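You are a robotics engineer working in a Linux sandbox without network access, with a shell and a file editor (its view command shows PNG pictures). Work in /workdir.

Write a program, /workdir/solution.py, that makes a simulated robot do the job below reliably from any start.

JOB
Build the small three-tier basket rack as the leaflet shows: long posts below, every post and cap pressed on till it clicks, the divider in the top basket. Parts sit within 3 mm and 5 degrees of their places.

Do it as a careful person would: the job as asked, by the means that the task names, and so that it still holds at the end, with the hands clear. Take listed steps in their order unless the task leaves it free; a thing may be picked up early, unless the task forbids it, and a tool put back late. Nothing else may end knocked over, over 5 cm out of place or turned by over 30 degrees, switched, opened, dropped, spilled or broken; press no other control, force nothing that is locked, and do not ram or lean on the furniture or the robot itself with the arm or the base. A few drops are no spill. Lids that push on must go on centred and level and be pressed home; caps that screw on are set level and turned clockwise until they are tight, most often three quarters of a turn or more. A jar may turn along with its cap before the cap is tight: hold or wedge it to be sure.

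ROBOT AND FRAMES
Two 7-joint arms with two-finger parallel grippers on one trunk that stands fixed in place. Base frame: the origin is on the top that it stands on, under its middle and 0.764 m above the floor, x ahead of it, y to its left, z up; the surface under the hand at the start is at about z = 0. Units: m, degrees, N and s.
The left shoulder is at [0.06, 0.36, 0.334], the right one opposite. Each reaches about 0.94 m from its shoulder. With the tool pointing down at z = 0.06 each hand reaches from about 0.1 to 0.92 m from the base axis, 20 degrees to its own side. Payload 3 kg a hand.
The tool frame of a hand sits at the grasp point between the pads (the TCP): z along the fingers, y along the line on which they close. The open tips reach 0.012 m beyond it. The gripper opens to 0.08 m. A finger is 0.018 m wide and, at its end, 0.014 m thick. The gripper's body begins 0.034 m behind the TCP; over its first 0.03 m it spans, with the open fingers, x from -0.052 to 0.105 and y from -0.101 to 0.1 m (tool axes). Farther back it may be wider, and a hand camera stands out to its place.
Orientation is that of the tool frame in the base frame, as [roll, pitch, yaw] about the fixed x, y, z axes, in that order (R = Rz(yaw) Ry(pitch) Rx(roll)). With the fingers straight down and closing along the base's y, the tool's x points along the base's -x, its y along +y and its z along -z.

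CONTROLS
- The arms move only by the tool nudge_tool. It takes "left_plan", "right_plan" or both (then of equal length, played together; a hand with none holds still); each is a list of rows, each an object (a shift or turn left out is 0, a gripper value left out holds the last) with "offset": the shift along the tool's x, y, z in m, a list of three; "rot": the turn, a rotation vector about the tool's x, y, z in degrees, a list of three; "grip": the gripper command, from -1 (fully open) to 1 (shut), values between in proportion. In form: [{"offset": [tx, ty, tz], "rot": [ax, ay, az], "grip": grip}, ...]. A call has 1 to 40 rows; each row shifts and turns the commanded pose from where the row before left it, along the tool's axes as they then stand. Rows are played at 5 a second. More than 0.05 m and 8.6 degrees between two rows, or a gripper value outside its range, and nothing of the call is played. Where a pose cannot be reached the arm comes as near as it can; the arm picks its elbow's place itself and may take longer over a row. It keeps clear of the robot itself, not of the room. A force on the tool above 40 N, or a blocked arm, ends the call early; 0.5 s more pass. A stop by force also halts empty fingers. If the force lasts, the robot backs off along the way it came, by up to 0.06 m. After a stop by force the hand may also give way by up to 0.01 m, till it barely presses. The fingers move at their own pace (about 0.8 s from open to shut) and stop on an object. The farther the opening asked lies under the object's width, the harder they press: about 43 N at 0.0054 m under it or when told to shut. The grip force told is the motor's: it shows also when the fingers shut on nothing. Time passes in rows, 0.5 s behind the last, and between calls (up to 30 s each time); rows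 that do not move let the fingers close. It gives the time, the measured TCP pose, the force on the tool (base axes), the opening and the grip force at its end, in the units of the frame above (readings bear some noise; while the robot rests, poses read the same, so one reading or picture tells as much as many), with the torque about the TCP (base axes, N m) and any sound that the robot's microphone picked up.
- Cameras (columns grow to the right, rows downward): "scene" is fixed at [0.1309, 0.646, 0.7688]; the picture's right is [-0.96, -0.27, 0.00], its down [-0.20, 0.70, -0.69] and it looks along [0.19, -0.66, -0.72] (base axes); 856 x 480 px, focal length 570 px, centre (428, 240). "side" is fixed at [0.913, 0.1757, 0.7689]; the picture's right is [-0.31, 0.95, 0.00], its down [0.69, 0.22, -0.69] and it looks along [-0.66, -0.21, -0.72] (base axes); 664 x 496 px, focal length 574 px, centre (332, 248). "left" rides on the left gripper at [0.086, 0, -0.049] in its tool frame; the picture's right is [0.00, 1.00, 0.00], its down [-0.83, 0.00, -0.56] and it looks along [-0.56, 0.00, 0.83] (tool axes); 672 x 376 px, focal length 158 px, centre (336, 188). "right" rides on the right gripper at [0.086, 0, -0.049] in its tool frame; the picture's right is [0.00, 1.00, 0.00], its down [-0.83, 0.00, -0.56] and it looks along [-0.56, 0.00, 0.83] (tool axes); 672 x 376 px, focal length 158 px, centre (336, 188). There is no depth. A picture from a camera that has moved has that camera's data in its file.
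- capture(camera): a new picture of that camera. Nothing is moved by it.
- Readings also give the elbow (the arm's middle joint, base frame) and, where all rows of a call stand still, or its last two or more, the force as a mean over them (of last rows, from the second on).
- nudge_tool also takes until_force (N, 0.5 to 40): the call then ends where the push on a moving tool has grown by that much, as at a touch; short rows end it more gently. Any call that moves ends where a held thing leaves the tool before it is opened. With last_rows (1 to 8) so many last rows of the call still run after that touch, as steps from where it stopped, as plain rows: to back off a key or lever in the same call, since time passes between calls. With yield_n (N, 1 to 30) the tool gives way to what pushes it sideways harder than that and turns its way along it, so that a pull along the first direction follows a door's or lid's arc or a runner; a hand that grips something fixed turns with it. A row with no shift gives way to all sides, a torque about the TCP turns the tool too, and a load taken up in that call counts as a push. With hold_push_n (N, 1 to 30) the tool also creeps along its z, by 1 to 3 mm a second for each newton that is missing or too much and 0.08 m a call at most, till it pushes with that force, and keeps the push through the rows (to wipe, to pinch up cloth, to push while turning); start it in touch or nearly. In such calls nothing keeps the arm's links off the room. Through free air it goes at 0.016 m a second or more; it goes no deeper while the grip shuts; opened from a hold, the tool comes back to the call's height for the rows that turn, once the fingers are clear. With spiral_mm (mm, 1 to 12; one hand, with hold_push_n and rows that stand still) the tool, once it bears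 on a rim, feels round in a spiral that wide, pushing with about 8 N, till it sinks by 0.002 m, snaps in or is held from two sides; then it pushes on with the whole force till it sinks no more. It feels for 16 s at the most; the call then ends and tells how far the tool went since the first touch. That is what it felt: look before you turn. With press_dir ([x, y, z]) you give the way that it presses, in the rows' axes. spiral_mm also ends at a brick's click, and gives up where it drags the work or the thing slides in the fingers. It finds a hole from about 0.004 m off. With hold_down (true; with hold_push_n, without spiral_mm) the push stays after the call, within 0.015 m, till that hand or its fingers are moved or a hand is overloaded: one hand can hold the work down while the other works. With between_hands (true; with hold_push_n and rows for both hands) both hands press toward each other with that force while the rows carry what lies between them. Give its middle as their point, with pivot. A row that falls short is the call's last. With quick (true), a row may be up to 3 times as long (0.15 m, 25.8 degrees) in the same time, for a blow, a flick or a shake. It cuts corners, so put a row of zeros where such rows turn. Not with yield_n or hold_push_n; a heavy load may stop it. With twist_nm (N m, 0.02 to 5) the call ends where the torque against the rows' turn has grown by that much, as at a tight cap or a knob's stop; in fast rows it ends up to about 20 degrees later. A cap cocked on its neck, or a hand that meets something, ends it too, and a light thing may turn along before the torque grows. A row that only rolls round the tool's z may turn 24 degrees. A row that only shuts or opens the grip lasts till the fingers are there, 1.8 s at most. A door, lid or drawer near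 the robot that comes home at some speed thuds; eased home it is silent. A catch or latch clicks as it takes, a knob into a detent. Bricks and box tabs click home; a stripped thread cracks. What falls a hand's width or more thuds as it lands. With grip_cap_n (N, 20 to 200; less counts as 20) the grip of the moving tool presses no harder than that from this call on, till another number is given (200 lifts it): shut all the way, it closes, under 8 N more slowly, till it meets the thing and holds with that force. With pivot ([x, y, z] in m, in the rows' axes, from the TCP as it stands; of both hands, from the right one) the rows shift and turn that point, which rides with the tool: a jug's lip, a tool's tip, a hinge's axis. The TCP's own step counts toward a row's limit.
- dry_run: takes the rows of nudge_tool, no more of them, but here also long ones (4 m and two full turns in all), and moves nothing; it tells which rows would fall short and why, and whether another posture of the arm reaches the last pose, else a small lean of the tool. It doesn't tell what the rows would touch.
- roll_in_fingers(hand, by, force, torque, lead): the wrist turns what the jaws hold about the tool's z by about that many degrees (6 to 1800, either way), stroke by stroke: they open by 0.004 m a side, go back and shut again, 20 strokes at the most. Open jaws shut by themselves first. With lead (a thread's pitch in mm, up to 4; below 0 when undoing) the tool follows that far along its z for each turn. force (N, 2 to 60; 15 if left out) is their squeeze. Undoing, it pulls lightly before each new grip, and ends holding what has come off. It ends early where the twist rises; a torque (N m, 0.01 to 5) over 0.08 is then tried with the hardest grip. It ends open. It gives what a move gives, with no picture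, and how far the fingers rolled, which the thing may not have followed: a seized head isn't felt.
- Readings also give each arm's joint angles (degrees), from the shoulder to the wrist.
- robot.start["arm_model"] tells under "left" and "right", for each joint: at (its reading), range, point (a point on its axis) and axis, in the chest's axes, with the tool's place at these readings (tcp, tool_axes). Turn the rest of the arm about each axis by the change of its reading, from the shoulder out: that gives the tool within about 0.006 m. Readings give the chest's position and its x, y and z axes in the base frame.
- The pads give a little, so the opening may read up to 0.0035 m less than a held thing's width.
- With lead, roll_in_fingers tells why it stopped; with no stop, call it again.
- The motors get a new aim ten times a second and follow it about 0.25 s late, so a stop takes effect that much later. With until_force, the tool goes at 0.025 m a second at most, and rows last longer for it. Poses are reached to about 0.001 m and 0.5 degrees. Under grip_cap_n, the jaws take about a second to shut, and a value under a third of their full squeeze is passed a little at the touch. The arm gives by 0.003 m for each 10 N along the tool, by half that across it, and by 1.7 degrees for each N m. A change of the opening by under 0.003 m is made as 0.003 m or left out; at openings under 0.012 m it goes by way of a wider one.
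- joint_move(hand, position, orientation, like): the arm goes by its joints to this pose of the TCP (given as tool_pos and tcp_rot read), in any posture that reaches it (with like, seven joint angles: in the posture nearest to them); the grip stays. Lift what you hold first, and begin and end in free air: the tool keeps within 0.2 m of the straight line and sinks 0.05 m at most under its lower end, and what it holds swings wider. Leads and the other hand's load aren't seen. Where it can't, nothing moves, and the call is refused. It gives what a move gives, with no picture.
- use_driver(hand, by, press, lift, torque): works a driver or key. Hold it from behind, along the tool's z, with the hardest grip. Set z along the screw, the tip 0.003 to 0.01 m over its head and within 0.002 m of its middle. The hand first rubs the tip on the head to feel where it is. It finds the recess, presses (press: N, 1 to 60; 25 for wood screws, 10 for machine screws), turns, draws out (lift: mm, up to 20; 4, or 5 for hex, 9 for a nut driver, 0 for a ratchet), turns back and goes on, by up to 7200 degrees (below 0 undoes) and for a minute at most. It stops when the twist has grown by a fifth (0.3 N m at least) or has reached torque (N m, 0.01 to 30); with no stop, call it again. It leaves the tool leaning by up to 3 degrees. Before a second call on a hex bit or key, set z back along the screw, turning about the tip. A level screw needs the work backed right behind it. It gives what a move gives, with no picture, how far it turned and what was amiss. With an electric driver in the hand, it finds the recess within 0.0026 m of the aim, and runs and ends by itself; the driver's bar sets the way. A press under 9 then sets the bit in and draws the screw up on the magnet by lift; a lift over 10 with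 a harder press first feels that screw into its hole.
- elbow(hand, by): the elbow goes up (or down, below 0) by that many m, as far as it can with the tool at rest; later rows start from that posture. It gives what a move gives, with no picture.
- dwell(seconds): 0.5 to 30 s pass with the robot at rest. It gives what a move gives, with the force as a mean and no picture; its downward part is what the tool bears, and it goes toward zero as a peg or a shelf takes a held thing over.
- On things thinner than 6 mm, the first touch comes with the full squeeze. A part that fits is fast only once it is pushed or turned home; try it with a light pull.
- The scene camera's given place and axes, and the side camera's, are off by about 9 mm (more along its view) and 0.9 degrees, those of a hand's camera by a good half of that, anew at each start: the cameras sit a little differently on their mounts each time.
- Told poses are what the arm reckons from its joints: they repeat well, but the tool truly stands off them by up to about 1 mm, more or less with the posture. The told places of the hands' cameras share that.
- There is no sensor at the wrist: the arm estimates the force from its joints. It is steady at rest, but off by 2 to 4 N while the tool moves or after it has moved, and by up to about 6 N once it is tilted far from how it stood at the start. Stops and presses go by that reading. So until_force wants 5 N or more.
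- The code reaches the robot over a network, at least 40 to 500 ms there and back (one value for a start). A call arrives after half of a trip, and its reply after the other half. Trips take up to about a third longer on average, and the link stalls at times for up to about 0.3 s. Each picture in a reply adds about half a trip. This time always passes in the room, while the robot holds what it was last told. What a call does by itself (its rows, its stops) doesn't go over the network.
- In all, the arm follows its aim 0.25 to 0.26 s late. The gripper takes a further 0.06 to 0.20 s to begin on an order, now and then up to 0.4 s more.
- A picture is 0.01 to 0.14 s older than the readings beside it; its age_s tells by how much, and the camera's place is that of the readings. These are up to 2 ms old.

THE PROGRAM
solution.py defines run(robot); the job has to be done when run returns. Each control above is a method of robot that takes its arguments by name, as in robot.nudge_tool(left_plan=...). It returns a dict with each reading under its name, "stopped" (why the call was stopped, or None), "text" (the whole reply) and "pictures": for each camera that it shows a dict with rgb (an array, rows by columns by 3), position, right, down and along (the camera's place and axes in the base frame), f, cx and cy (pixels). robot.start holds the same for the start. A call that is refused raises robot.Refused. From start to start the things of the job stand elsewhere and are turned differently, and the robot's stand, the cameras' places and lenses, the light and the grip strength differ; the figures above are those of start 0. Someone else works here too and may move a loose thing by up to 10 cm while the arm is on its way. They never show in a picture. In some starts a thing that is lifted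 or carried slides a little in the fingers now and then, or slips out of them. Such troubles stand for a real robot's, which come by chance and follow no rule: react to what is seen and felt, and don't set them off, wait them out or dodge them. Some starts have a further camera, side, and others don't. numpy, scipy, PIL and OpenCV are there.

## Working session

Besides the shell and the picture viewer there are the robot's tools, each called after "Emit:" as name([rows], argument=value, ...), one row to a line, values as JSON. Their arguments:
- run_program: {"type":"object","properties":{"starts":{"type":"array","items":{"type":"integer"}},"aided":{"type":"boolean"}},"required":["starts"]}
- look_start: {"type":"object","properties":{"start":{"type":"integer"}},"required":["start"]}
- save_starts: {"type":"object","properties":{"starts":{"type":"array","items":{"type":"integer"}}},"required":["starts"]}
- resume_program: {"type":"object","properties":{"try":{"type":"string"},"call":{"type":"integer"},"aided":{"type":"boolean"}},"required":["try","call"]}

Start 0 reads:
time: 0.0
left_tool_pos: [0.432, 0.2806, 0.3694]
left_tcp_rot: [-180.0, -0.1, 180.0]
left_ft_force: [0.0, 0.0, 0.0]
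left_ft_torque: [0.0, 0.0, 0.0]
left_gripper_width: 0.08
left_grip_force: 0.2
left_joint angles: [8.1, -31.4, 3.4, 143.8, 1.9, 67.7, 10.4]
left_elbow: [-0.034, 0.3681, 0.647]
right_tool_pos: [0.5639, -0.2145, 0.3336]
right_tcp_rot: [-180.0, 0.0, -180.0]
right_ft_force: [0.0, 0.0, 0.0]
right_ft_torque: [0.0, 0.0, 0.0]
right_gripper_width: 0.08
right_grip_force: 0.1
right_joint angles: [10.1, -3.9, 5.9, 123.0, 0.5, 60.9, 15.8]
right_elbow: [0.1181, -0.3411, 0.655]
chest position: [0.0001, 0.0001, 0.3341]
chest axes: [[1.0, -0.0002, 0.0], [0.0002, 1.0, 0.0], [0.0, 0.0, 1.0]]
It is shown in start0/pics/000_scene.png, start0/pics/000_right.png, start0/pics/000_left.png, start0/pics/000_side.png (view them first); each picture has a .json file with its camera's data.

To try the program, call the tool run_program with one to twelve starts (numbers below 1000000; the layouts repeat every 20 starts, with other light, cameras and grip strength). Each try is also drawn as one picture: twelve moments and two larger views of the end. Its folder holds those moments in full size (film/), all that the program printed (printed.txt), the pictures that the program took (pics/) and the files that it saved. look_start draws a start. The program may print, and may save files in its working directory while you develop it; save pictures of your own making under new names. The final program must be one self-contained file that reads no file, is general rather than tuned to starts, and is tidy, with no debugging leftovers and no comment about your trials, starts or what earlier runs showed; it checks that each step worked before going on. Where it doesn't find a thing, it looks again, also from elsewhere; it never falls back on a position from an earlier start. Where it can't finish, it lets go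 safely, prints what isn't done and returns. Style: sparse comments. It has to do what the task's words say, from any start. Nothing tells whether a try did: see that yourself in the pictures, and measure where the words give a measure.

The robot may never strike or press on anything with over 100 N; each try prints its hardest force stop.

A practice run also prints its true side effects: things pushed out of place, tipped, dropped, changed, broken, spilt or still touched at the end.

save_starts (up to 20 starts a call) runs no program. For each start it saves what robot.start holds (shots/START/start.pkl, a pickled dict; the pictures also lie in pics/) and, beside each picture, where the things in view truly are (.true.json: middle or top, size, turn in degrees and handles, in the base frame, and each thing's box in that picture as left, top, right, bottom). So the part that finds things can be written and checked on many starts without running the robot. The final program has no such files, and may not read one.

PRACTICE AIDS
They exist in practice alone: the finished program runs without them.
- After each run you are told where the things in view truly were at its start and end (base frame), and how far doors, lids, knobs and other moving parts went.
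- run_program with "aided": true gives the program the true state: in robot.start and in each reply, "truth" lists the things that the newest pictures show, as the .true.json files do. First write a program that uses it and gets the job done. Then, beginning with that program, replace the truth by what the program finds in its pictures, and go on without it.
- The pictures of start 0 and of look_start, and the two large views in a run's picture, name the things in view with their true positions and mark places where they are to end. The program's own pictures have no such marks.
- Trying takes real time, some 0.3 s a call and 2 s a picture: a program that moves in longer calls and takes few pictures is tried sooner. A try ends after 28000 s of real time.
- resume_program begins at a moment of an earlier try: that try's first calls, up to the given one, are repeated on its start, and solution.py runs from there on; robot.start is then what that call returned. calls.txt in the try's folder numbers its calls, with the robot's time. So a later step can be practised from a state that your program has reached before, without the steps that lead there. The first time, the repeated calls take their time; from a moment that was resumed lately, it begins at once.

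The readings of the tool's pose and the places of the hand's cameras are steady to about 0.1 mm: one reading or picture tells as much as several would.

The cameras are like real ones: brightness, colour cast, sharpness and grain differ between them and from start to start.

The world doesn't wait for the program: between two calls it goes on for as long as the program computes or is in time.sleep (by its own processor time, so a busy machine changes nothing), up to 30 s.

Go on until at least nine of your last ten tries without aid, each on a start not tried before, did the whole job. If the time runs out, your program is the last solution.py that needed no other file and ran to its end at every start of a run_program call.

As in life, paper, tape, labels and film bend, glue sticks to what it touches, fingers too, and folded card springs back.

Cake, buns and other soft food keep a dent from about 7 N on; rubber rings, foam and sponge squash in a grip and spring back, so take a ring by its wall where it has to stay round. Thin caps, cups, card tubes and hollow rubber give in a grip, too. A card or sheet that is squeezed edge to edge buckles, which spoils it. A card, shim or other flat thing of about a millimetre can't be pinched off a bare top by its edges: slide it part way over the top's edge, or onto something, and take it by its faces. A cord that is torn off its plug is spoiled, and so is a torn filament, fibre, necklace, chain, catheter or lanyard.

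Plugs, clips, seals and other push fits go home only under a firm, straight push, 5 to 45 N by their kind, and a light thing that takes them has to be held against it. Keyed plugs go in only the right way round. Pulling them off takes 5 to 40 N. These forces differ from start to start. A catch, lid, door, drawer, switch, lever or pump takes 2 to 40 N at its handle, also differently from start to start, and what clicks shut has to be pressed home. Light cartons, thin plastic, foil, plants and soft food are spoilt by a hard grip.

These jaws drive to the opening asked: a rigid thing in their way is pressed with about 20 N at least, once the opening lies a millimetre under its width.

```bash
cd /workdir; ls -laR . | head -50; cat start0/pics/*.json; nproc; free -g; python3 -V; pip list 2>/dev/null
```

```text
.:
total 16
drwxr-xr-x  4 agent agent 4096 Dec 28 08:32 .
drwxr-xr-x 22 root  root  4096 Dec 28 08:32 ..
drwxr-xr-x  2 agent agent 4096 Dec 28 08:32 pics
drwxr-xr-x  3 agent agent 4096 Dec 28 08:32 start0

./pics:
total 8
drwxr-xr-x 2 agent agent 4096 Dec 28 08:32 .
drwxr-xr-x 4 agent agent 4096 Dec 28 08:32 ..

./start0:
total 12
drwxr-xr-x 3 agent agent 4096 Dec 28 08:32 .
drwxr-xr-x 4 agent agent 4096 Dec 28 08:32 ..
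drwxr-xr-x 2 agent agent 4096 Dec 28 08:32 pics

./start0/pics:
total 1836
drwxr-xr-x 2 agent agent   4096 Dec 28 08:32 .
drwxr-xr-x 3 agent agent   4096 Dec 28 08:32 ..
-rw-r--r-- 1 agent agent    193 Jan  1  1970 000_left.json
-rw-r--r-- 1 agent agent 400932 Jan  1  1970 000_left.png
-rw-r--r-- 1 agent agent    195 Jan  1  1970 000_right.json
-rw-r--r-- 1 agent agent 326220 Jan  1  1970 000_right.png
-rw-r--r-- 1 agent agent    198 Jan  1  1970 000_scene.json
-rw-r--r-- 1 agent agent 662803 Jan  1  1970 000_scene.png
-rw-r--r-- 1 agent agent    195 Jan  1  1970 000_side.json
-rw-r--r-- 1 agent agent 459184 Jan  1  1970 000_side.png
{"position": [0.3466, 0.2813, 0.4183], "right": [0.0001, 1.0, 0.0011], "down": [0.827, -0.0008, 0.5622], "along": [0.5622, 0.0009, -0.827], "f": 158.4, "cx": 336.0, "cy": 188.0, "age_s": 0.019}{"position": [0.478, -0.2145, 0.3827], "right": [0.0009, 1.0, 0.0008], "down": [0.8261, -0.0012, 0.5636], "along": [0.5636, 0.0002, -0.8261], "f": 158.4, "cx": 336.0, "cy": 188.0, "age_s": 0.038}{"position": [0.1309, 0.646, 0.7688], "right": [-0.9621, -0.2726, 0.0], "down": [-0.1976, 0.6975, -0.6888], "along": [0.1877, -0.6627, -0.7249], "f": 569.6, "cx": 428.0, "cy": 240.0, "age_s": 0.028}{"position": [0.913, 0.1757, 0.7689], "right": [-0.3056, 0.9522, 0.0], "down": [0.6854, 0.22, -0.6941], "along": [-0.6609, -0.2121, -0.7198], "f": 573.8, "cx": 332.0, "cy": 248.0, "age_s": 0.048}2
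               total        used        free      shared  buff/cache   available
Mem:               3           0           3           0           0           3
Swap:              0           0           0
Python 3.13.15
```

View /workdir/start0/pics/000_scene.png

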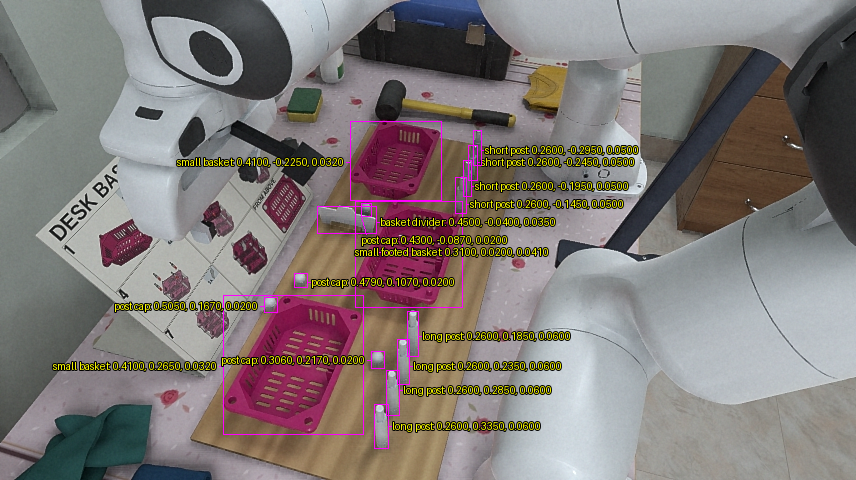

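View /workdir/start0/pics/000_right.png

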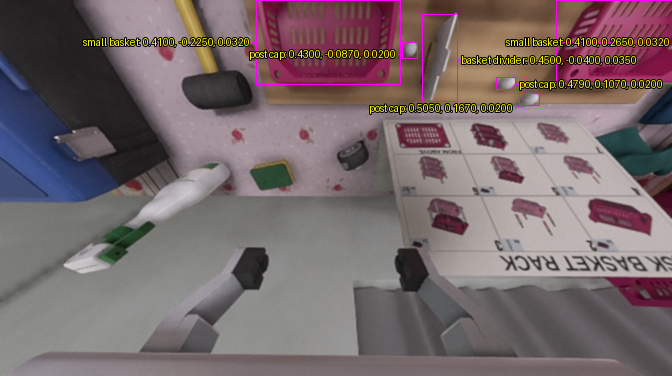

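View /workdir/start0/pics/000_left.png

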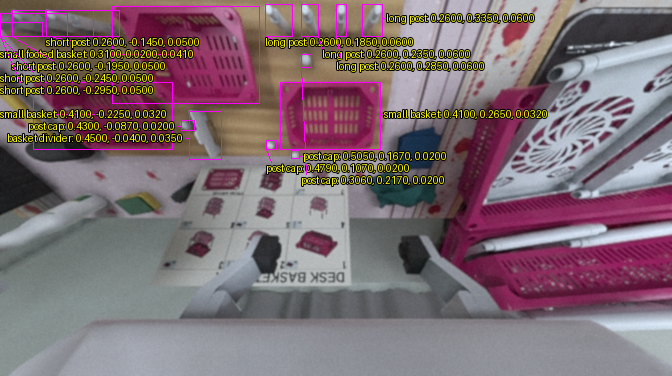

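View /workdir/start0/pics/000_side.png

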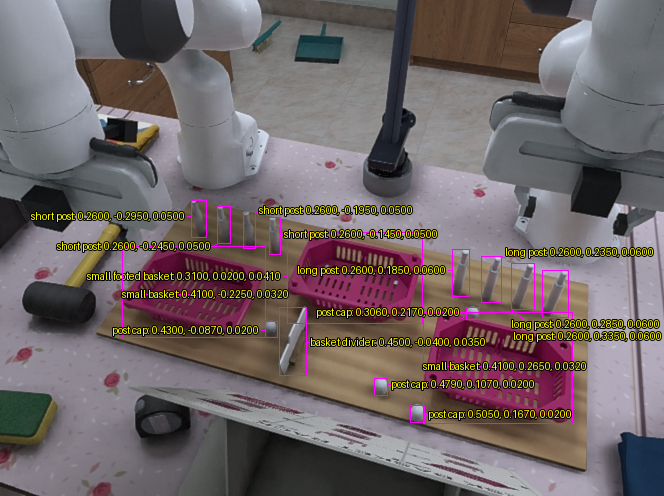

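Emit:
save_starts(starts=[0,1,2,3,4,5,6,7,8,9,10,11,12,13,14,15,16,17,18,19])

```text
shots/0: start.pkl, pics/000_scene.true.json, pics/000_right.true.json, pics/000_left.true.json, pics/000_side.true.json
shots/1: start.pkl, pics/000_scene.true.json, pics/000_right.true.json, pics/000_left.true.json, pics/000_side.true.json
shots/2: start.pkl, pics/000_scene.true.json, pics/000_right.true.json, pics/000_left.true.json, pics/000_side.true.json
shots/3: start.pkl, pics/000_scene.true.json, pics/000_right.true.json, pics/000_left.true.json, pics/000_side.true.json
shots/4: start.pkl, pics/000_scene.true.json, pics/000_right.true.json, pics/000_left.true.json, pics/000_side.true.json
shots/5: start.pkl, pics/000_scene.true.json, pics/000_right.true.json, pics/000_left.true.json, pics/000_side.true.json
shots/6: start.pkl, pics/000_scene.true.json, pics/000_right.true.json, pics/000_left.true.json, pics/000_side.true.json
shots/7: start.pkl, pics/000_scene.true.json, pics/000_right.true.json, pics/000_left.true.json, pics/000_side.true.json
shots/8: start.pkl, pics/000_scene.true.json, pics/000_right.true.json, pics/000_left.true.json, pics/000_side.true.json
shots/9: start.pkl, pics/000_scene.true.json, pics/000_right.true.json, pics/000_left.true.json, pics/000_side.true.json
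shots/10: start.pkl, pics/000_scene.true.json, pics/000_right.true.json, pics/000_left.true.json, pics/000_side.true.json
shots/11: start.pkl, pics/000_scene.true.json, pics/000_right.true.json, pics/000_left.true.json, pics/000_side.true.json
shots/12: start.pkl, pics/000_scene.true.json, pics/000_right.true.json, pics/000_left.true.json, pics/000_side.true.json
shots/13: start.pkl, pics/000_scene.true.json, pics/000_right.true.json, pics/000_left.true.json, pics/000_side.true.json
shots/14: start.pkl, pics/000_scene.true.json, pics/000_right.true.json, pics/000_left.true.json, pics/000_side.true.json
shots/15: start.pkl, pics/000_scene.true.json, pics/000_right.true.json, pics/000_left.true.json, pics/000_side.true.json
shots/16: start.pkl, pics/000_scene.true.json, pics/000_right.true.json, pics/000_left.true.json, pics/000_side.true.json
shots/17: start.pkl, pics/000_scene.true.json, pics/000_right.true.json, pics/000_left.true.json, pics/000_side.true.json
shots/18: start.pkl, pics/000_scene.true.json, pics/000_right.true.json, pics/000_left.true.json, pics/000_side.true.json
shots/19: start.pkl, pics/000_scene.true.json, pics/000_right.true.json, pics/000_left.true.json, pics/000_side.true.json
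```

```bash
cd /workdir; ls -R shots/0; cat shots/0/pics/000_side.true.json; python3 -c "
import pickle
s=pickle.load(open('shots/0/start.pkl','rb'))
for k,v in s.items():
    if k=='pictures':
        for c,p in v.items(): print(c,{a:(b if a!='rgb' else b.shape) for a,b in p.items()})
    else: print(k,':',v)
"; python3 -c "
import numpy,scipy,cv2,PIL;print(numpy.__version__,scipy.__version__,cv2.__version__,PIL.__version__)"; python3 -c "import matplotlib"; python3 -c "import numba"; which gcc g++
```

```text
shots/0:
pics
start.pkl

shots/0/pics:
000_left.json
000_left.png
000_left.true.json
000_right.json
000_right.png
000_right.true.json
000_scene.json
000_scene.png
000_scene.true.json
000_side.json
000_side.png
000_side.true.json
{"time_s": 0.0, "things": [{"name": "small footed basket", "centre": [0.31, 0.02, 0.041], "size": [0.2, 0.136, 0.063], "yaw": -90.0, "tilt": 0, "foot_top_z": [0.009, 0.072], "box": [287, 232, 422, 323]}, {"name": "small basket", "centre": [0.41, 0.265, 0.032], "size": [0.2, 0.136, 0.046], "yaw": -90.0, "tilt": 0, "foot_top_z": [0.009, 0.055], "box": [423, 312, 572, 423]}, {"name": "small basket", "centre": [0.41, -0.225, 0.032], "size": [0.2, 0.136, 0.046], "yaw": -90.0, "tilt": 0, "foot_top_z": [0.009, 0.055], "box": [122, 246, 265, 337]}, {"name": "basket divider", "centre": [0.45, -0.04, 0.035], "size": [0.003, 0.112, 0.052], "yaw": -90.0, "tilt": 0, "foot_top_z": [0.009, 0.061], "box": [279, 307, 306, 375]}, {"name": "long post", "centre": [0.26, 0.185, 0.06], "size": [0.016, 0.016, 0.102], "yaw": -90.0, "tilt": 0, "foot_top_z": [0.009, 0.111], "box": [452, 249, 469, 296]}, {"name": "long post", "centre": [0.26, 0.235, 0.06], "size": [0.016, 0.016, 0.102], "yaw": -90.0, "tilt": 0, "foot_top_z": [0.009, 0.111], "box": [481, 256, 501,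 302]}, {"name": "long post", "centre": [0.26, 0.285, 0.06], "size": [0.016, 0.016, 0.102], "yaw": -90.0, "tilt": 0, "foot_top_z": [0.009, 0.111], "box": [511, 263, 534, 309]}, {"name": "long post", "centre": [0.26, 0.335, 0.06], "size": [0.016, 0.016, 0.102], "yaw": -90.0, "tilt": 0, "foot_top_z": [0.009, 0.111], "box": [542, 270, 568, 317]}, {"name": "short post", "centre": [0.26, -0.145, 0.05], "size": [0.016, 0.016, 0.082], "yaw": -90.0, "tilt": 0, "foot_top_z": [0.009, 0.091], "box": [269, 217, 280, 254]}, {"name": "short post", "centre": [0.26, -0.195, 0.05], "size": [0.016, 0.016, 0.082], "yaw": -90.0, "tilt": 0, "foot_top_z": [0.009, 0.091], "box": [243, 211, 255, 248]}, {"name": "short post", "centre": [0.26, -0.245, 0.05], "size": [0.016, 0.016, 0.082], "yaw": -90.0, "tilt": 0, "foot_top_z": [0.009, 0.091], "box": [217, 206, 230, 243]}, {"name": "short post", "centre": [0.26, -0.295, 0.05], "size": [0.016, 0.016, 0.082], "yaw": -90.0, "tilt": 0, "foot_top_z": [0.009, 0.091], "box": [191, 200, 206, 237]}, {"name": "post cap", "centre": [0.43, -0.087, 0.02], "size": [0.019, 0.019, 0.022], "yaw": 64.0, "tilt": 0, "foot_top_z": [0.009, 0.031], "box": [265, 321, 277, 337]}, {"name": "post cap", "centre": [0.505, 0.167, 0.02], "size": [0.019, 0.019, 0.022], "yaw": 63.0, "tilt": 0, "foot_top_z": [0.009, 0.031], "box": [410, 405, 424, 422]}, {"name": "post cap", "centre": [0.479, 0.107, 0.02], "size": [0.019, 0.019, 0.022], "yaw": -170.0, "tilt": 0, "foot_top_z": [0.009, 0.031], "box": [374, 378, 387, 395]}, {"name": "post cap", "centre": [0.306, 0.217, 0.02], "size": [0.019, 0.019, 0.022], "yaw": -78.0, "tilt": 0, "foot_top_z": [0.009, 0.031], "box": [466, 307, 479, 319]}]}stopped : None
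text : time: 0.0
left_tool_pos: [0.432, 0.2806, 0.3694]
left_tcp_rot: [-180.0, -0.1, 180.0]
left_ft_force: [0.0, 0.0, 0.0]
left_ft_torque: [0.0, 0.0, 0.0]
left_gripper_width: 0.08
left_grip_force: 0.2
left_joint angles: [8.1, -31.4, 3.4, 143.8, 1.9, 67.7, 10.4]
left_elbow: [-0.034, 0.3681, 0.647]
right_tool_pos: [0.5639, -0.2145, 0.3336]
right_tcp_rot: [-180.0, 0.0, -180.0]
right_ft_force: [0.0, 0.0, 0.0]
right_ft_torque: [0.0, 0.0, 0.0]
right_gripper_width: 0.08
right_grip_force: 0.1
right_joint angles: [10.1, -3.9, 5.9, 123.0, 0.5, 60.9, 15.8]
right_elbow: [0.1181, -0.3411, 0.655]
chest position: [0.0001, 0.0001, 0.3341]
chest axes: [[1.0, -0.0002, 0.0], [0.0002, 1.0, 0.0], [0.0, 0.0, 1.0]]
time : 0.0
left_tool_pos : [0.432, 0.2806, 0.3694]
left_tcp_rot : [-180.0, -0.1, 180.0]
left_ft_force : [0.0, 0.0, 0.0]
left_ft_torque : [0.0, 0.0, 0.0]
left_gripper_width : 0.08
left_grip_force : 0.2
left_joint angles : [8.1, -31.4, 3.4, 143.8, 1.9, 67.7, 10.4]
left_elbow : [-0.034, 0.3681, 0.647]
right_tool_pos : [0.5639, -0.2145, 0.3336]
right_tcp_rot : [-180.0, 0.0, -180.0]
right_ft_force : [0.0, 0.0, 0.0]
right_ft_torque : [0.0, 0.0, 0.0]
right_gripper_width : 0.08
right_grip_force : 0.1
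right_joint angles : [10.1, -3.9, 5.9, 123.0, 0.5, 60.9, 15.8]
right_elbow : [0.1181, -0.3411, 0.655]
chest position : [0.0001, 0.0001, 0.3341]
chest axes : [[1.0, -0.0002, 0.0], [0.0002, 1.0, 0.0], [0.0, 0.0, 1.0]]
scene {'position': array([0.1309, 0.646 , 0.7688]), 'right': array([-0.9621, -0.2726,  0.    ]), 'down': array([-0.1976,  0.6975, -0.6888]), 'along': array([ 0.1877, -0.6627, -0.7249]), 'f': 569.6, 'cx': 428.0, 'cy': 240.0, 'age_s': 0.028, 'rgb': (480, 856, 3)}
right {'position': array([ 0.478 , -0.2145,  0.3827]), 'right': array([9.e-04, 1.e+00, 8.e-04]), 'down': array([ 0.8261, -0.0012,  0.5636]), 'along': array([ 5.636e-01,  2.000e-04, -8.261e-01]), 'f': 158.4, 'cx': 336.0, 'cy': 188.0, 'age_s': 0.038, 'rgb': (376, 672, 3)}
left {'position': array([0.3466, 0.2813, 0.4183]), 'right': array([1.0e-04, 1.0e+00, 1.1e-03]), 'down': array([ 8.270e-01, -8.000e-04,  5.622e-01]), 'along': array([ 0.5622,  0.0009, -0.827 ]), 'f': 158.4, 'cx': 336.0, 'cy': 188.0, 'age_s': 0.019, 'rgb': (376, 672, 3)}
side {'position': array([0.913 , 0.1757, 0.7689]), 'right': array([-0.3056,  0.9522,  0.    ]), 'down': array([ 0.6854,  0.22  , -0.6941]), 'along': array([-0.6609, -0.2121, -0.7198]), 'f': 573.8, 'cx': 332.0, 'cy': 248.0, 'age_s': 0.048, 'rgb': (496, 664, 3)}
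arm_model : {'left': {'at': [8.14, -31.39, 3.42, 143.76, 1.91, 67.68, 10.36], 'range': [[-164.0, 164.0], [-99.0, 99.0], [-164.0, 164.0], [6.0, 174.0], [-164.0, 164.0], [-33.0, 179.0], [-209.0, 119.0]], 'point': [[0.06, 0.36, 0.0], [0.06, 0.36, 0.0], [-0.1029, 0.3833, 0.2698], [-0.034, 0.3685, 0.3127], [0.3457, 0.2965, 0.2426], [0.3457, 0.2965, 0.2426], [0.4321, 0.2808, 0.1354]], 'axis': [[0.0, 0.0, -1.0], [0.1416, 0.9899, 0.0], [0.5156, -0.0737, -0.8537], [0.1917, 0.981, 0.0311], [-0.9096, 0.1657, 0.3811], [0.1793, 0.9838, 0.0003], [0.0013, -0.0005, 1.0]], 'slides': [False, False, False, False, False, False, False], 'tcp': [0.432, 0.2808, 0.0354], 'tool_axes': [[-1.0, -0.0006, 0.0013], [-0.0006, 1.0, 0.0005], [-0.0013, 0.0005, -1.0]]}, 'right': {'at': [10.11, -3.92, 5.89, 122.96, 0.46, 60.93, 15.79], 'range': [[-164.0, 164.0], [-99.0, 99.0], [-164.0, 164.0], [6.0, 174.0], [-164.0, 164.0], [-33.0, 179.0], [-209.0, 119.0]], 'point': [[0.06, -0.36, 0.0], [0.06, -0.36, 0.0], [0.0387, -0.3638, 0.3153], [0.1178, -0.3411, 0.3209], [0.4792, -0.2383, 0.2065], [0.4792, -0.2383, 0.2065], [0.564, -0.2144, 0.0995]], 'axis': [[0.0, 0.0, 1.0], [-0.1756, 0.9845, 0.0], [-0.0673, -0.012, 0.9977], [-0.2755, 0.9613, -0.007], [0.8412, 0.2375, -0.4858], [-0.2718, 0.9624, 0.0], [0.0002, 0.0, -1.0]], 'slides': [False, False, False, False, False, False, False], 'tcp': [0.564, -0.2144, -0.0005], 'tool_axes': [[-1.0, 0.0004, -0.0002], [0.0004, 1.0, 0.0], [0.0002, 0.0, -1.0]]}}
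2.3.5 1.16.1 4.12.0 12.3.0Traceback (most recent call last):
  File "<string>", line 1, in <module>
    import matplotlib
ModuleNotFoundError: No module named 'matplotlib'
Traceback (most recent call last):
  File "<string>", line 1, in <module>
    import numba
ModuleNotFoundError: No module named 'numba'
which: no gcc in (/usr/local/sbin:/usr/local/bin:/usr/sbin:/usr/bin:/sbin:/bin)
which: no g++ in (/usr/local/sbin:/usr/local/bin:/usr/sbin:/usr/bin:/sbin:/bin)
```

```bash
cd /workdir; cat > summ.py <<'E'
import json,glob,pickle,sys
for s in range(20):
    st=pickle.load(open(f'shots/{s}/start.pkl','rb'))
    th={}
    for f in glob.glob(f'shots/{s}/pics/*.true.json'):
        for t in json.load(open(f))['things']:
            th[(t['name'],tuple(t['centre']))]=t
    print('==',s,list(st['pictures']),st['left_tool_pos'],st['right_tool_pos'],st['chest position'])
    names=sorted({k[0] for k in th})
    for n in names:
        ts=[t for k,t in th.items() if k[0]==n]
        print('  ',n,ts[0]['size'],ts[0]['foot_top_z'],[(*t['centre'][:2],t['yaw']) for t in ts])
E
python3 summ.py
```

```text
== 0 ['scene', 'right', 'left', 'side'] [0.432, 0.2806, 0.3694] [0.5639, -0.2145, 0.3336] [0.0001, 0.0001, 0.3341]
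   basket divider [0.003, 0.112, 0.052] [0.009, 0.061] [(0.45, -0.04, -90.0)]
   long post [0.016, 0.016, 0.102] [0.009, 0.111] [(0.26, 0.185, -90.0), (0.26, 0.235, -90.0), (0.26, 0.285, -90.0), (0.26, 0.335, -90.0)]
   post cap [0.019, 0.019, 0.022] [0.009, 0.031] [(0.43, -0.087, 64.0), (0.505, 0.167, 63.0), (0.479, 0.107, -170.0), (0.306, 0.217, -78.0)]
   short post [0.016, 0.016, 0.082] [0.009, 0.091] [(0.26, -0.145, -90.0), (0.26, -0.195, -90.0), (0.26, -0.245, -90.0), (0.26, -0.295, -90.0)]
   small basket [0.2, 0.136, 0.046] [0.009, 0.055] [(0.41, 0.265, -90.0), (0.41, -0.225, -90.0)]
   small footed basket [0.2, 0.136, 0.063] [0.009, 0.072] [(0.31, 0.02, -90.0)]
== 1 ['scene', 'right', 'left', 'side'] [0.5163, 0.2394, 0.2846] [0.6297, -0.2849, 0.2927] [-0.0001, 0.0, 0.3341]
   basket divider [0.003, 0.112, 0.052] [0.009, 0.061] [(0.446, -0.116, -90.0)]
   long post [0.016, 0.016, 0.102] [0.009, 0.111] [(0.258, 0.111, -90.0), (0.258, 0.161, -90.0), (0.259, 0.211, -90.0), (0.259, 0.261, -90.0)]
   post cap [0.019, 0.019, 0.022] [0.009, 0.031] [(0.422, 0.045, -90.0), (0.467, 0.056, 171.0), (0.482, -0.066, -48.0), (0.511, 0.078, -65.0)]
   short post [0.016, 0.016, 0.082] [0.009, 0.091] [(0.256, -0.219, -90.0), (0.255, -0.269, -90.0), (0.255, -0.319, -90.0), (0.254, -0.369, -90.0)]
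   small basket [0.2, 0.136, 0.046] [0.009, 0.055] [(0.408, 0.19, -90.0), (0.399, -0.316, -125.0)]
   small footed basket [0.2, 0.136, 0.063] [0.009, 0.072] [(0.307, -0.055, -90.0)]
== 2 ['scene', 'right', 'left', 'side'] [0.5673, 0.2882, 0.2891] [0.5297, -0.228, 0.2767] [-0.0, -0.0001, 0.3339]
   basket divider [0.003, 0.112, 0.052] [0.009, 0.061] [(0.44, -0.044, -92.0)]
   long post [0.016, 0.016, 0.102] [0.009, 0.111] [(0.256, 0.186, -92.0), (0.258, 0.236, -92.0), (0.259, 0.286, -92.0), (0.26, 0.336, -92.0)]
   post cap [0.019, 0.019, 0.022] [0.009, 0.031] [(0.296, 0.181, -32.0), (0.41, -0.096, 139.0), (0.414, 0.038, -11.0), (0.471, -0.103, -71.0)]
   short post [0.016, 0.016, 0.082] [0.009, 0.091] [(0.247, -0.144, -92.0), (0.246, -0.194, -92.0), (0.244, -0.244, -92.0), (0.243, -0.294, -92.0)]
   small basket [0.2, 0.136, 0.046] [0.009, 0.055] [(0.408, 0.262, -92.0), (0.436, -0.24, 11.0)]
   small footed basket [0.2, 0.136, 0.063] [0.009, 0.072] [(0.302, 0.019, -92.0)]
== 3 ['scene', 'right', 'left', 'side'] [0.5284, 0.2213, 0.3192] [0.5091, -0.2141, 0.3051] [0.0, 0.0, 0.3338]
   basket divider [0.003, 0.112, 0.052] [0.009, 0.061] [(0.45, -0.04, -90.0)]
   long post [0.016, 0.016, 0.102] [0.009, 0.111] [(0.26, 0.185, -90.0), (0.26, 0.235, -90.0), (0.26, 0.285, -90.0), (0.26, 0.335, -90.0)]
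   post cap [0.019, 0.019, 0.022] [0.009, 0.031] [(0.507, 0.124, 13.0), (0.423, -0.068, 142.0), (0.467, 0.091, -14.0), (0.468, 0.008, -126.0)]
   short post [0.016, 0.016, 0.082] [0.009, 0.091] [(0.26, -0.145, -90.0), (0.26, -0.195, -90.0), (0.26, -0.245, -90.0), (0.26, -0.295, -90.0)]
   small basket [0.2, 0.136, 0.046] [0.009, 0.055] [(0.41, 0.265, -90.0), (0.41, -0.225, -90.0)]
   small footed basket [0.2, 0.136, 0.063] [0.009, 0.072] [(0.31, 0.02, -90.0)]
== 4 ['scene', 'right', 'left', 'side'] [0.6009, 0.2351, 0.3422] [0.4998, -0.1621, 0.3114] [-0.0, 0.0002, 0.3338]
   basket divider [0.003, 0.112, 0.052] [0.009, 0.061] [(0.45, -0.04, -90.0)]
   long post [0.016, 0.016, 0.102] [0.009, 0.111] [(0.26, 0.185, -90.0), (0.26, 0.235, -90.0), (0.26, 0.285, -90.0), (0.26, 0.335, -90.0)]
   post cap [0.019, 0.019, 0.022] [0.009, 0.031] [(0.405, 0.005, -78.0), (0.51, 0.0, -149.0), (0.497, 0.141, -22.0), (0.43, 0.041, 108.0)]
   short post [0.016, 0.016, 0.082] [0.009, 0.091] [(0.26, -0.145, -90.0), (0.26, -0.195, -90.0), (0.26, -0.245, -90.0), (0.26, -0.295, -90.0)]
   small basket [0.2, 0.136, 0.046] [0.009, 0.055] [(0.436, 0.28, -95.0), (0.41, -0.225, -90.0)]
   small footed basket [0.2, 0.136, 0.063] [0.009, 0.072] [(0.31, 0.02, -90.0)]
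== 5 ['scene', 'right', 'left', 'side'] [0.5345, 0.3779, 0.343] [0.6264, -0.1821, 0.3632] [-0.0001, -0.0, 0.334]
   basket divider [0.003, 0.112, 0.052] [0.009, 0.061] [(0.45, -0.04, -90.0)]
   long post [0.016, 0.016, 0.102] [0.009, 0.111] [(0.26, 0.185, -90.0), (0.26, 0.235, -90.0), (0.26, 0.285, -90.0), (0.26, 0.335, -90.0)]
   post cap [0.019, 0.019, 0.022] [0.009, 0.031] [(0.311, 0.235, 39.0), (0.441, -0.067, 63.0), (0.471, 0.021, 8.0), (0.425, 0.016, 135.0)]
   short post [0.016, 0.016, 0.082] [0.009, 0.091] [(0.26, -0.145, -90.0), (0.26, -0.195, -90.0), (0.26, -0.245, -90.0), (0.26, -0.295, -90.0)]
   small basket [0.2, 0.136, 0.046] [0.009, 0.055] [(0.419, 0.281, 95.0), (0.41, -0.225, -90.0)]
   small footed basket [0.2, 0.136, 0.063] [0.009, 0.072] [(0.31, 0.02, -90.0)]
== 6 ['scene', 'right', 'left', 'side'] [0.5632, 0.2543, 0.3583] [0.523, -0.1646, 0.3021] [0.0, -0.0001, 0.334]
   basket divider [0.003, 0.112, 0.052] [0.009, 0.061] [(0.45, -0.04, -90.0)]
   long post [0.016, 0.016, 0.102] [0.009, 0.111] [(0.26, 0.185, -90.0), (0.26, 0.235, -90.0), (0.26, 0.285, -90.0), (0.26, 0.335, -90.0)]
   post cap [0.019, 0.019, 0.022] [0.009, 0.031] [(0.407, 0.025, 58.0), (0.476, -0.073, -106.0), (0.513, 0.177, -164.0), (0.494, 0.03, 109.0)]
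   short post [0.016, 0.016, 0.082] [0.009, 0.091] [(0.26, -0.145, -90.0), (0.26, -0.195, -90.0), (0.26, -0.245, -90.0), (0.26, -0.295, -90.0)]
   small basket [0.2, 0.136, 0.046] [0.009, 0.055] [(0.41, 0.265, -90.0), (0.41, -0.225, -90.0)]
   small footed basket [0.2, 0.136, 0.063] [0.009, 0.072] [(0.31, 0.02, -90.0)]
== 7 ['scene', 'right', 'left', 'side'] [0.6236, 0.1479, 0.3253] [0.5549, -0.311, 0.3419] [-0.0001, 0.0, 0.334]
   basket divider [0.003, 0.112, 0.052] [0.009, 0.061] [(0.446, -0.12, -90.0)]
   long post [0.016, 0.016, 0.102] [0.009, 0.111] [(0.254, 0.103, -90.0), (0.254, 0.153, -90.0), (0.253, 0.203, -90.0), (0.253, 0.253, -90.0)]
   post cap [0.019, 0.019, 0.022] [0.009, 0.031] [(0.433, 0.023, 144.0), (0.296, -0.232, 119.0), (0.401, -0.078, 133.0), (0.45, -0.147, -135.0)]
   short post [0.016, 0.016, 0.082] [0.009, 0.091] [(0.257, -0.227, -90.0), (0.258, -0.277, -90.0), (0.258, -0.327, -90.0), (0.258, -0.377, -90.0)]
   small basket [0.2, 0.136, 0.046] [0.009, 0.055] [(0.404, 0.184, -90.0), (0.408, -0.305, -90.0)]
   small footed basket [0.2, 0.136, 0.063] [0.009, 0.072] [(0.306, -0.061, -90.0)]
== 8 ['scene', 'right', 'left', 'side'] [0.6119, 0.2286, 0.3114] [0.5191, -0.2023, 0.3281] [-0.0001, 0.0001, 0.3338]
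   basket divider [0.003, 0.112, 0.052] [0.009, 0.061] [(0.45, -0.04, -90.0)]
   long post [0.016, 0.016, 0.102] [0.009, 0.111] [(0.26, 0.185, -90.0), (0.26, 0.235, -90.0), (0.26, 0.285, -90.0), (0.26, 0.335, -90.0)]
   post cap [0.019, 0.019, 0.022] [0.009, 0.031] [(0.421, 0.01, -173.0), (0.413, -0.086, 104.0), (0.472, 0.047, 26.0), (0.489, -0.092, 108.0)]
   short post [0.016, 0.016, 0.082] [0.009, 0.091] [(0.26, -0.145, -90.0), (0.26, -0.195, -90.0), (0.26, -0.245, -90.0), (0.26, -0.295, -90.0)]
   small basket [0.2, 0.136, 0.046] [0.009, 0.055] [(0.41, 0.265, -90.0), (0.41, -0.225, -90.0)]
   small footed basket [0.2, 0.136, 0.063] [0.009, 0.072] [(0.31, 0.02, -90.0)]
== 9 ['scene', 'right', 'left', 'side'] [0.476, 0.2412, 0.2847] [0.5091, -0.2253, 0.3277] [-0.0, -0.0001, 0.334]
   basket divider [0.003, 0.112, 0.052] [0.009, 0.061] [(0.45, -0.04, -90.0)]
   long post [0.016, 0.016, 0.102] [0.009, 0.111] [(0.26, 0.185, -90.0), (0.26, 0.235, -90.0), (0.26, 0.285, -90.0), (0.26, 0.335, -90.0)]
   post cap [0.019, 0.019, 0.022] [0.009, 0.031] [(0.439, -0.079, -120.0), (0.333, -0.106, 122.0), (0.449, 0.103, 158.0), (0.3, 0.179, 54.0)]
   short post [0.016, 0.016, 0.082] [0.009, 0.091] [(0.26, -0.145, -90.0), (0.26, -0.195, -90.0), (0.26, -0.245, -90.0), (0.26, -0.295, -90.0)]
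   small basket [0.2, 0.136, 0.046] [0.009, 0.055] [(0.41, 0.265, -90.0), (0.422, -0.245, 12.0)]
   small footed basket [0.2, 0.136, 0.063] [0.009, 0.072] [(0.31, 0.02, -90.0)]
== 10 ['scene', 'right', 'left', 'side'] [0.5821, 0.3399, 0.283] [0.5231, -0.0887, 0.3132] [0.0001, 0.0, 0.3342]
   basket divider [0.003, 0.112, 0.052] [0.009, 0.061] [(0.45, -0.04, -90.0)]
   long post [0.016, 0.016, 0.102] [0.009, 0.111] [(0.26, 0.185, -90.0), (0.26, 0.235, -90.0), (0.26, 0.285, -90.0), (0.26, 0.335, -90.0)]
   post cap [0.019, 0.019, 0.022] [0.009, 0.031] [(0.316, 0.186, 22.0), (0.43, 0.027, -103.0), (0.509, 0.216, -29.0), (0.472, 0.101, -141.0)]
   short post [0.016, 0.016, 0.082] [0.009, 0.091] [(0.26, -0.145, -90.0), (0.26, -0.195, -90.0), (0.26, -0.245, -90.0), (0.26, -0.295, -90.0)]
   small basket [0.2, 0.136, 0.046] [0.009, 0.055] [(0.41, 0.265, -90.0), (0.406, -0.21, 81.0)]
   small footed basket [0.2, 0.136, 0.063] [0.009, 0.072] [(0.31, 0.02, -90.0)]
== 11 ['scene', 'right', 'left', 'side'] [0.4761, 0.2586, 0.2793] [0.6267, -0.2769, 0.3454] [0.0001, -0.0001, 0.3339]
   basket divider [0.003, 0.112, 0.052] [0.009, 0.061] [(0.452, -0.033, -90.0)]
   long post [0.016, 0.016, 0.102] [0.009, 0.111] [(0.262, 0.192, -90.0), (0.263, 0.242, -90.0), (0.263, 0.292, -90.0), (0.263, 0.342, -90.0)]
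   post cap [0.019, 0.019, 0.022] [0.009, 0.031] [(0.307, -0.114, -85.0), (0.412, 0.041, -104.0), (0.46, -0.071, -137.0), (0.476, 0.094, 136.0)]
   short post [0.016, 0.016, 0.082] [0.009, 0.091] [(0.261, -0.138, -90.0), (0.261, -0.188, -90.0), (0.261, -0.238, -90.0), (0.261, -0.288, -90.0)]
   small basket [0.2, 0.136, 0.046] [0.009, 0.055] [(0.419, 0.304, 2.0), (0.411, -0.218, -90.0)]
   small footed basket [0.2, 0.136, 0.063] [0.009, 0.072] [(0.312, 0.027, -90.0)]
== 12 ['scene', 'right', 'left', 'side'] [0.6224, 0.2549, 0.2827] [0.5472, -0.215, 0.3575] [0.0001, -0.0, 0.3341]
   basket divider [0.003, 0.112, 0.052] [0.009, 0.061] [(0.45, -0.04, -90.0)]
   long post [0.016, 0.016, 0.102] [0.009, 0.111] [(0.26, 0.185, -90.0), (0.26, 0.235, -90.0), (0.26, 0.285, -90.0), (0.26, 0.335, -90.0)]
   post cap [0.019, 0.019, 0.022] [0.009, 0.031] [(0.381, 0.177, -21.0), (0.332, 0.205, 40.0), (0.514, 0.185, -83.0), (0.488, -0.088, 153.0)]
   short post [0.016, 0.016, 0.082] [0.009, 0.091] [(0.26, -0.145, -90.0), (0.26, -0.195, -90.0), (0.26, -0.245, -90.0), (0.26, -0.295, -90.0)]
   small basket [0.2, 0.136, 0.046] [0.009, 0.055] [(0.4, 0.309, 176.0), (0.415, -0.237, 83.0)]
   small footed basket [0.2, 0.136, 0.063] [0.009, 0.072] [(0.31, 0.02, -90.0)]
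== 13 ['scene', 'right', 'left', 'side'] [0.5555, 0.064, 0.3014] [0.5147, -0.4591, 0.2996] [0.0, 0.0, 0.3341]
   basket divider [0.003, 0.112, 0.052] [0.009, 0.061] [(0.453, -0.127, -89.0)]
   long post [0.016, 0.016, 0.102] [0.009, 0.111] [(0.26, 0.096, -89.0), (0.259, 0.146, -89.0), (0.259, 0.196, -89.0), (0.258, 0.246, -89.0)]
   post cap [0.019, 0.019, 0.022] [0.009, 0.031] [(0.408, -0.06, 78.0), (0.499, 0.053, -68.0), (0.511, -0.27, 68.0), (0.309, -0.252, 75.0)]
   short post [0.016, 0.016, 0.082] [0.009, 0.091] [(0.264, -0.234, -89.0), (0.265, -0.284, -89.0), (0.265, -0.334, -89.0), (0.266, -0.384, -89.0)]
   small basket [0.2, 0.136, 0.046] [0.009, 0.055] [(0.409, 0.178, -89.0), (0.415, -0.312, -89.0)]
   small footed basket [0.2, 0.136, 0.063] [0.009, 0.072] [(0.312, -0.069, -89.0)]
== 14 ['scene', 'right', 'left', 'side'] [0.595, 0.2775, 0.333] [0.5176, -0.259, 0.3753] [0.0, 0.0001, 0.3341]
   basket divider [0.003, 0.112, 0.052] [0.009, 0.061] [(0.448, -0.034, -90.0)]
   long post [0.016, 0.016, 0.102] [0.009, 0.111] [(0.257, 0.191, -90.0), (0.257, 0.241, -90.0), (0.257, 0.291, -90.0), (0.257, 0.341, -90.0)]
   post cap [0.019, 0.019, 0.022] [0.009, 0.031] [(0.43, -0.088, -113.0), (0.503, -0.109, -153.0), (0.509, -0.146, -6.0), (0.484, 0.006, -24.0)]
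   short post [0.016, 0.016, 0.082] [0.009, 0.091] [(0.258, -0.139, -90.0), (0.258, -0.189, -90.0), (0.258, -0.239, -90.0), (0.258, -0.289, -90.0)]
   small basket [0.2, 0.136, 0.046] [0.009, 0.055] [(0.407, 0.271, -90.0), (0.408, -0.219, -90.0)]
   small footed basket [0.2, 0.136, 0.063] [0.009, 0.072] [(0.308, 0.026, -90.0)]
== 15 ['scene', 'right', 'left', 'side'] [0.4688, 0.317, 0.2902] [0.6422, -0.1705, 0.2713] [0.0001, 0.0001, 0.334]
   basket divider [0.003, 0.112, 0.052] [0.009, 0.061] [(0.443, -0.04, -90.0)]
   long post [0.016, 0.016, 0.102] [0.009, 0.111] [(0.254, 0.187, -90.0), (0.255, 0.237, -90.0), (0.255, 0.287, -90.0), (0.256, 0.337, -90.0)]
   post cap [0.019, 0.019, 0.022] [0.009, 0.031] [(0.473, 0.121, 0.0), (0.473, -0.007, 143.0), (0.421, 0.162, -162.0), (0.41, 0.065, 27.0)]
   short post [0.016, 0.016, 0.082] [0.009, 0.091] [(0.252, -0.143, -90.0), (0.252, -0.193, -90.0), (0.251, -0.243, -90.0), (0.251, -0.293, -90.0)]
   small basket [0.2, 0.136, 0.046] [0.009, 0.055] [(0.405, 0.307, 111.0), (0.445, -0.243, 71.0)]
   small footed basket [0.2, 0.136, 0.063] [0.009, 0.072] [(0.303, 0.022, -90.0)]
== 16 ['scene', 'right', 'left', 'side'] [0.6603, 0.2127, 0.36] [0.5522, -0.4259, 0.3741] [-0.0001, 0.0001, 0.3341]
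   basket divider [0.003, 0.112, 0.052] [0.009, 0.061] [(0.407, -0.092, -90.0)]
   long post [0.016, 0.016, 0.102] [0.009, 0.111] [(0.216, 0.133, -90.0), (0.216, 0.183, -90.0), (0.216, 0.233, -90.0), (0.216, 0.283, -90.0)]
   post cap [0.019, 0.019, 0.022] [0.009, 0.031] [(0.459, -0.01, -122.0), (0.257, 0.13, -82.0), (0.433, 0.068, -90.0), (0.461, -0.2, 176.0)]
   short post [0.016, 0.016, 0.082] [0.009, 0.091] [(0.217, -0.197, -90.0), (0.217, -0.247, -90.0), (0.217, -0.297, -90.0), (0.217, -0.347, -90.0)]
   small basket [0.2, 0.136, 0.046] [0.009, 0.055] [(0.371, 0.201, -100.0), (0.367, -0.277, -90.0)]
   small footed basket [0.2, 0.136, 0.063] [0.009, 0.072] [(0.267, -0.032, -90.0)]
== 17 ['scene', 'right', 'left', 'side'] [0.5885, 0.1094, 0.3314] [0.5265, -0.3899, 0.3199] [-0.0001, -0.0, 0.3339]
   basket divider [0.003, 0.112, 0.052] [0.009, 0.061] [(0.445, -0.131, -91.0)]
   long post [0.016, 0.016, 0.102] [0.009, 0.111] [(0.258, 0.096, -91.0), (0.258, 0.146, -91.0), (0.259, 0.196, -91.0), (0.259, 0.246, -91.0)]
   post cap [0.019, 0.019, 0.022] [0.009, 0.031] [(0.508, -0.168, -85.0), (0.461, 0.032, -167.0), (0.473, -0.064, -1.0), (0.416, -0.015, -124.0)]
   short post [0.016, 0.016, 0.082] [0.009, 0.091] [(0.254, -0.234, -91.0), (0.253, -0.284, -91.0), (0.253, -0.334, -91.0), (0.252, -0.384, -91.0)]
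   small basket [0.2, 0.136, 0.046] [0.009, 0.055] [(0.409, 0.175, -91.0), (0.403, -0.315, -91.0)]
   small footed basket [0.2, 0.136, 0.063] [0.009, 0.072] [(0.306, -0.069, -91.0)]
== 18 ['scene', 'right', 'left', 'side'] [0.5463, 0.4179, 0.351] [0.5577, -0.1643, 0.3545] [-0.0, -0.0, 0.334]
   basket divider [0.003, 0.112, 0.052] [0.009, 0.061] [(0.45, 0.01, -90.0)]
   long post [0.016, 0.016, 0.102] [0.009, 0.111] [(0.26, 0.235, -90.0), (0.26, 0.285, -90.0), (0.26, 0.335, -90.0), (0.26, 0.385, -90.0)]
   post cap [0.019, 0.019, 0.022] [0.009, 0.031] [(0.415, 0.086, -149.0), (0.42, -0.026, -130.0), (0.442, 0.174, 44.0), (0.486, 0.086, -19.0)]
   short post [0.016, 0.016, 0.082] [0.009, 0.091] [(0.26, -0.095, -90.0), (0.26, -0.145, -90.0), (0.26, -0.195, -90.0), (0.26, -0.245, -90.0)]
   small basket [0.2, 0.136, 0.046] [0.009, 0.055] [(0.41, 0.315, -90.0), (0.441, -0.181, 28.0)]
   small footed basket [0.2, 0.136, 0.063] [0.009, 0.072] [(0.31, 0.07, -90.0)]
== 19 ['scene', 'right', 'left', 'side'] [0.5418, 0.1732, 0.302] [0.5378, -0.2544, 0.3065] [-0.0001, -0.0002, 0.3341]
   basket divider [0.003, 0.112, 0.052] [0.009, 0.061] [(0.45, -0.04, -90.0)]
   long post [0.016, 0.016, 0.102] [0.009, 0.111] [(0.26, 0.185, -90.0), (0.26, 0.235, -90.0), (0.26, 0.285, -90.0), (0.26, 0.335, -90.0)]
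   post cap [0.019, 0.019, 0.022] [0.009, 0.031] [(0.429, 0.021, 71.0), (0.302, 0.146, 66.0), (0.305, 0.237, 92.0), (0.412, -0.097, -72.0)]
   short post [0.016, 0.016, 0.082] [0.009, 0.091] [(0.26, -0.145, -90.0), (0.26, -0.195, -90.0), (0.26, -0.245, -90.0), (0.26, -0.295, -90.0)]
   small basket [0.2, 0.136, 0.046] [0.009, 0.055] [(0.41, 0.265, -90.0), (0.41, -0.225, -90.0)]
   small footed basket [0.2, 0.136, 0.063] [0.009, 0.072] [(0.31, 0.02, -90.0)]
```

```bash
cd /workdir; mkdir -p v; python3 -c "
import cv2,numpy as np
for k in range(0,20,10):
    ims=[cv2.resize(cv2.imread(f'shots/{s}/pics/000_scene.png'),(642,360),interpolation=cv2.INTER_AREA) for s in range(k,k+10)]
    ims+= [ims[0]*0]*2
    cv2.imwrite(f'v/m{k}.png',np.vstack([np.hstack(ims[i:i+3]) for i in range(0,12,3)]))
"
```

```text
(no output)
```

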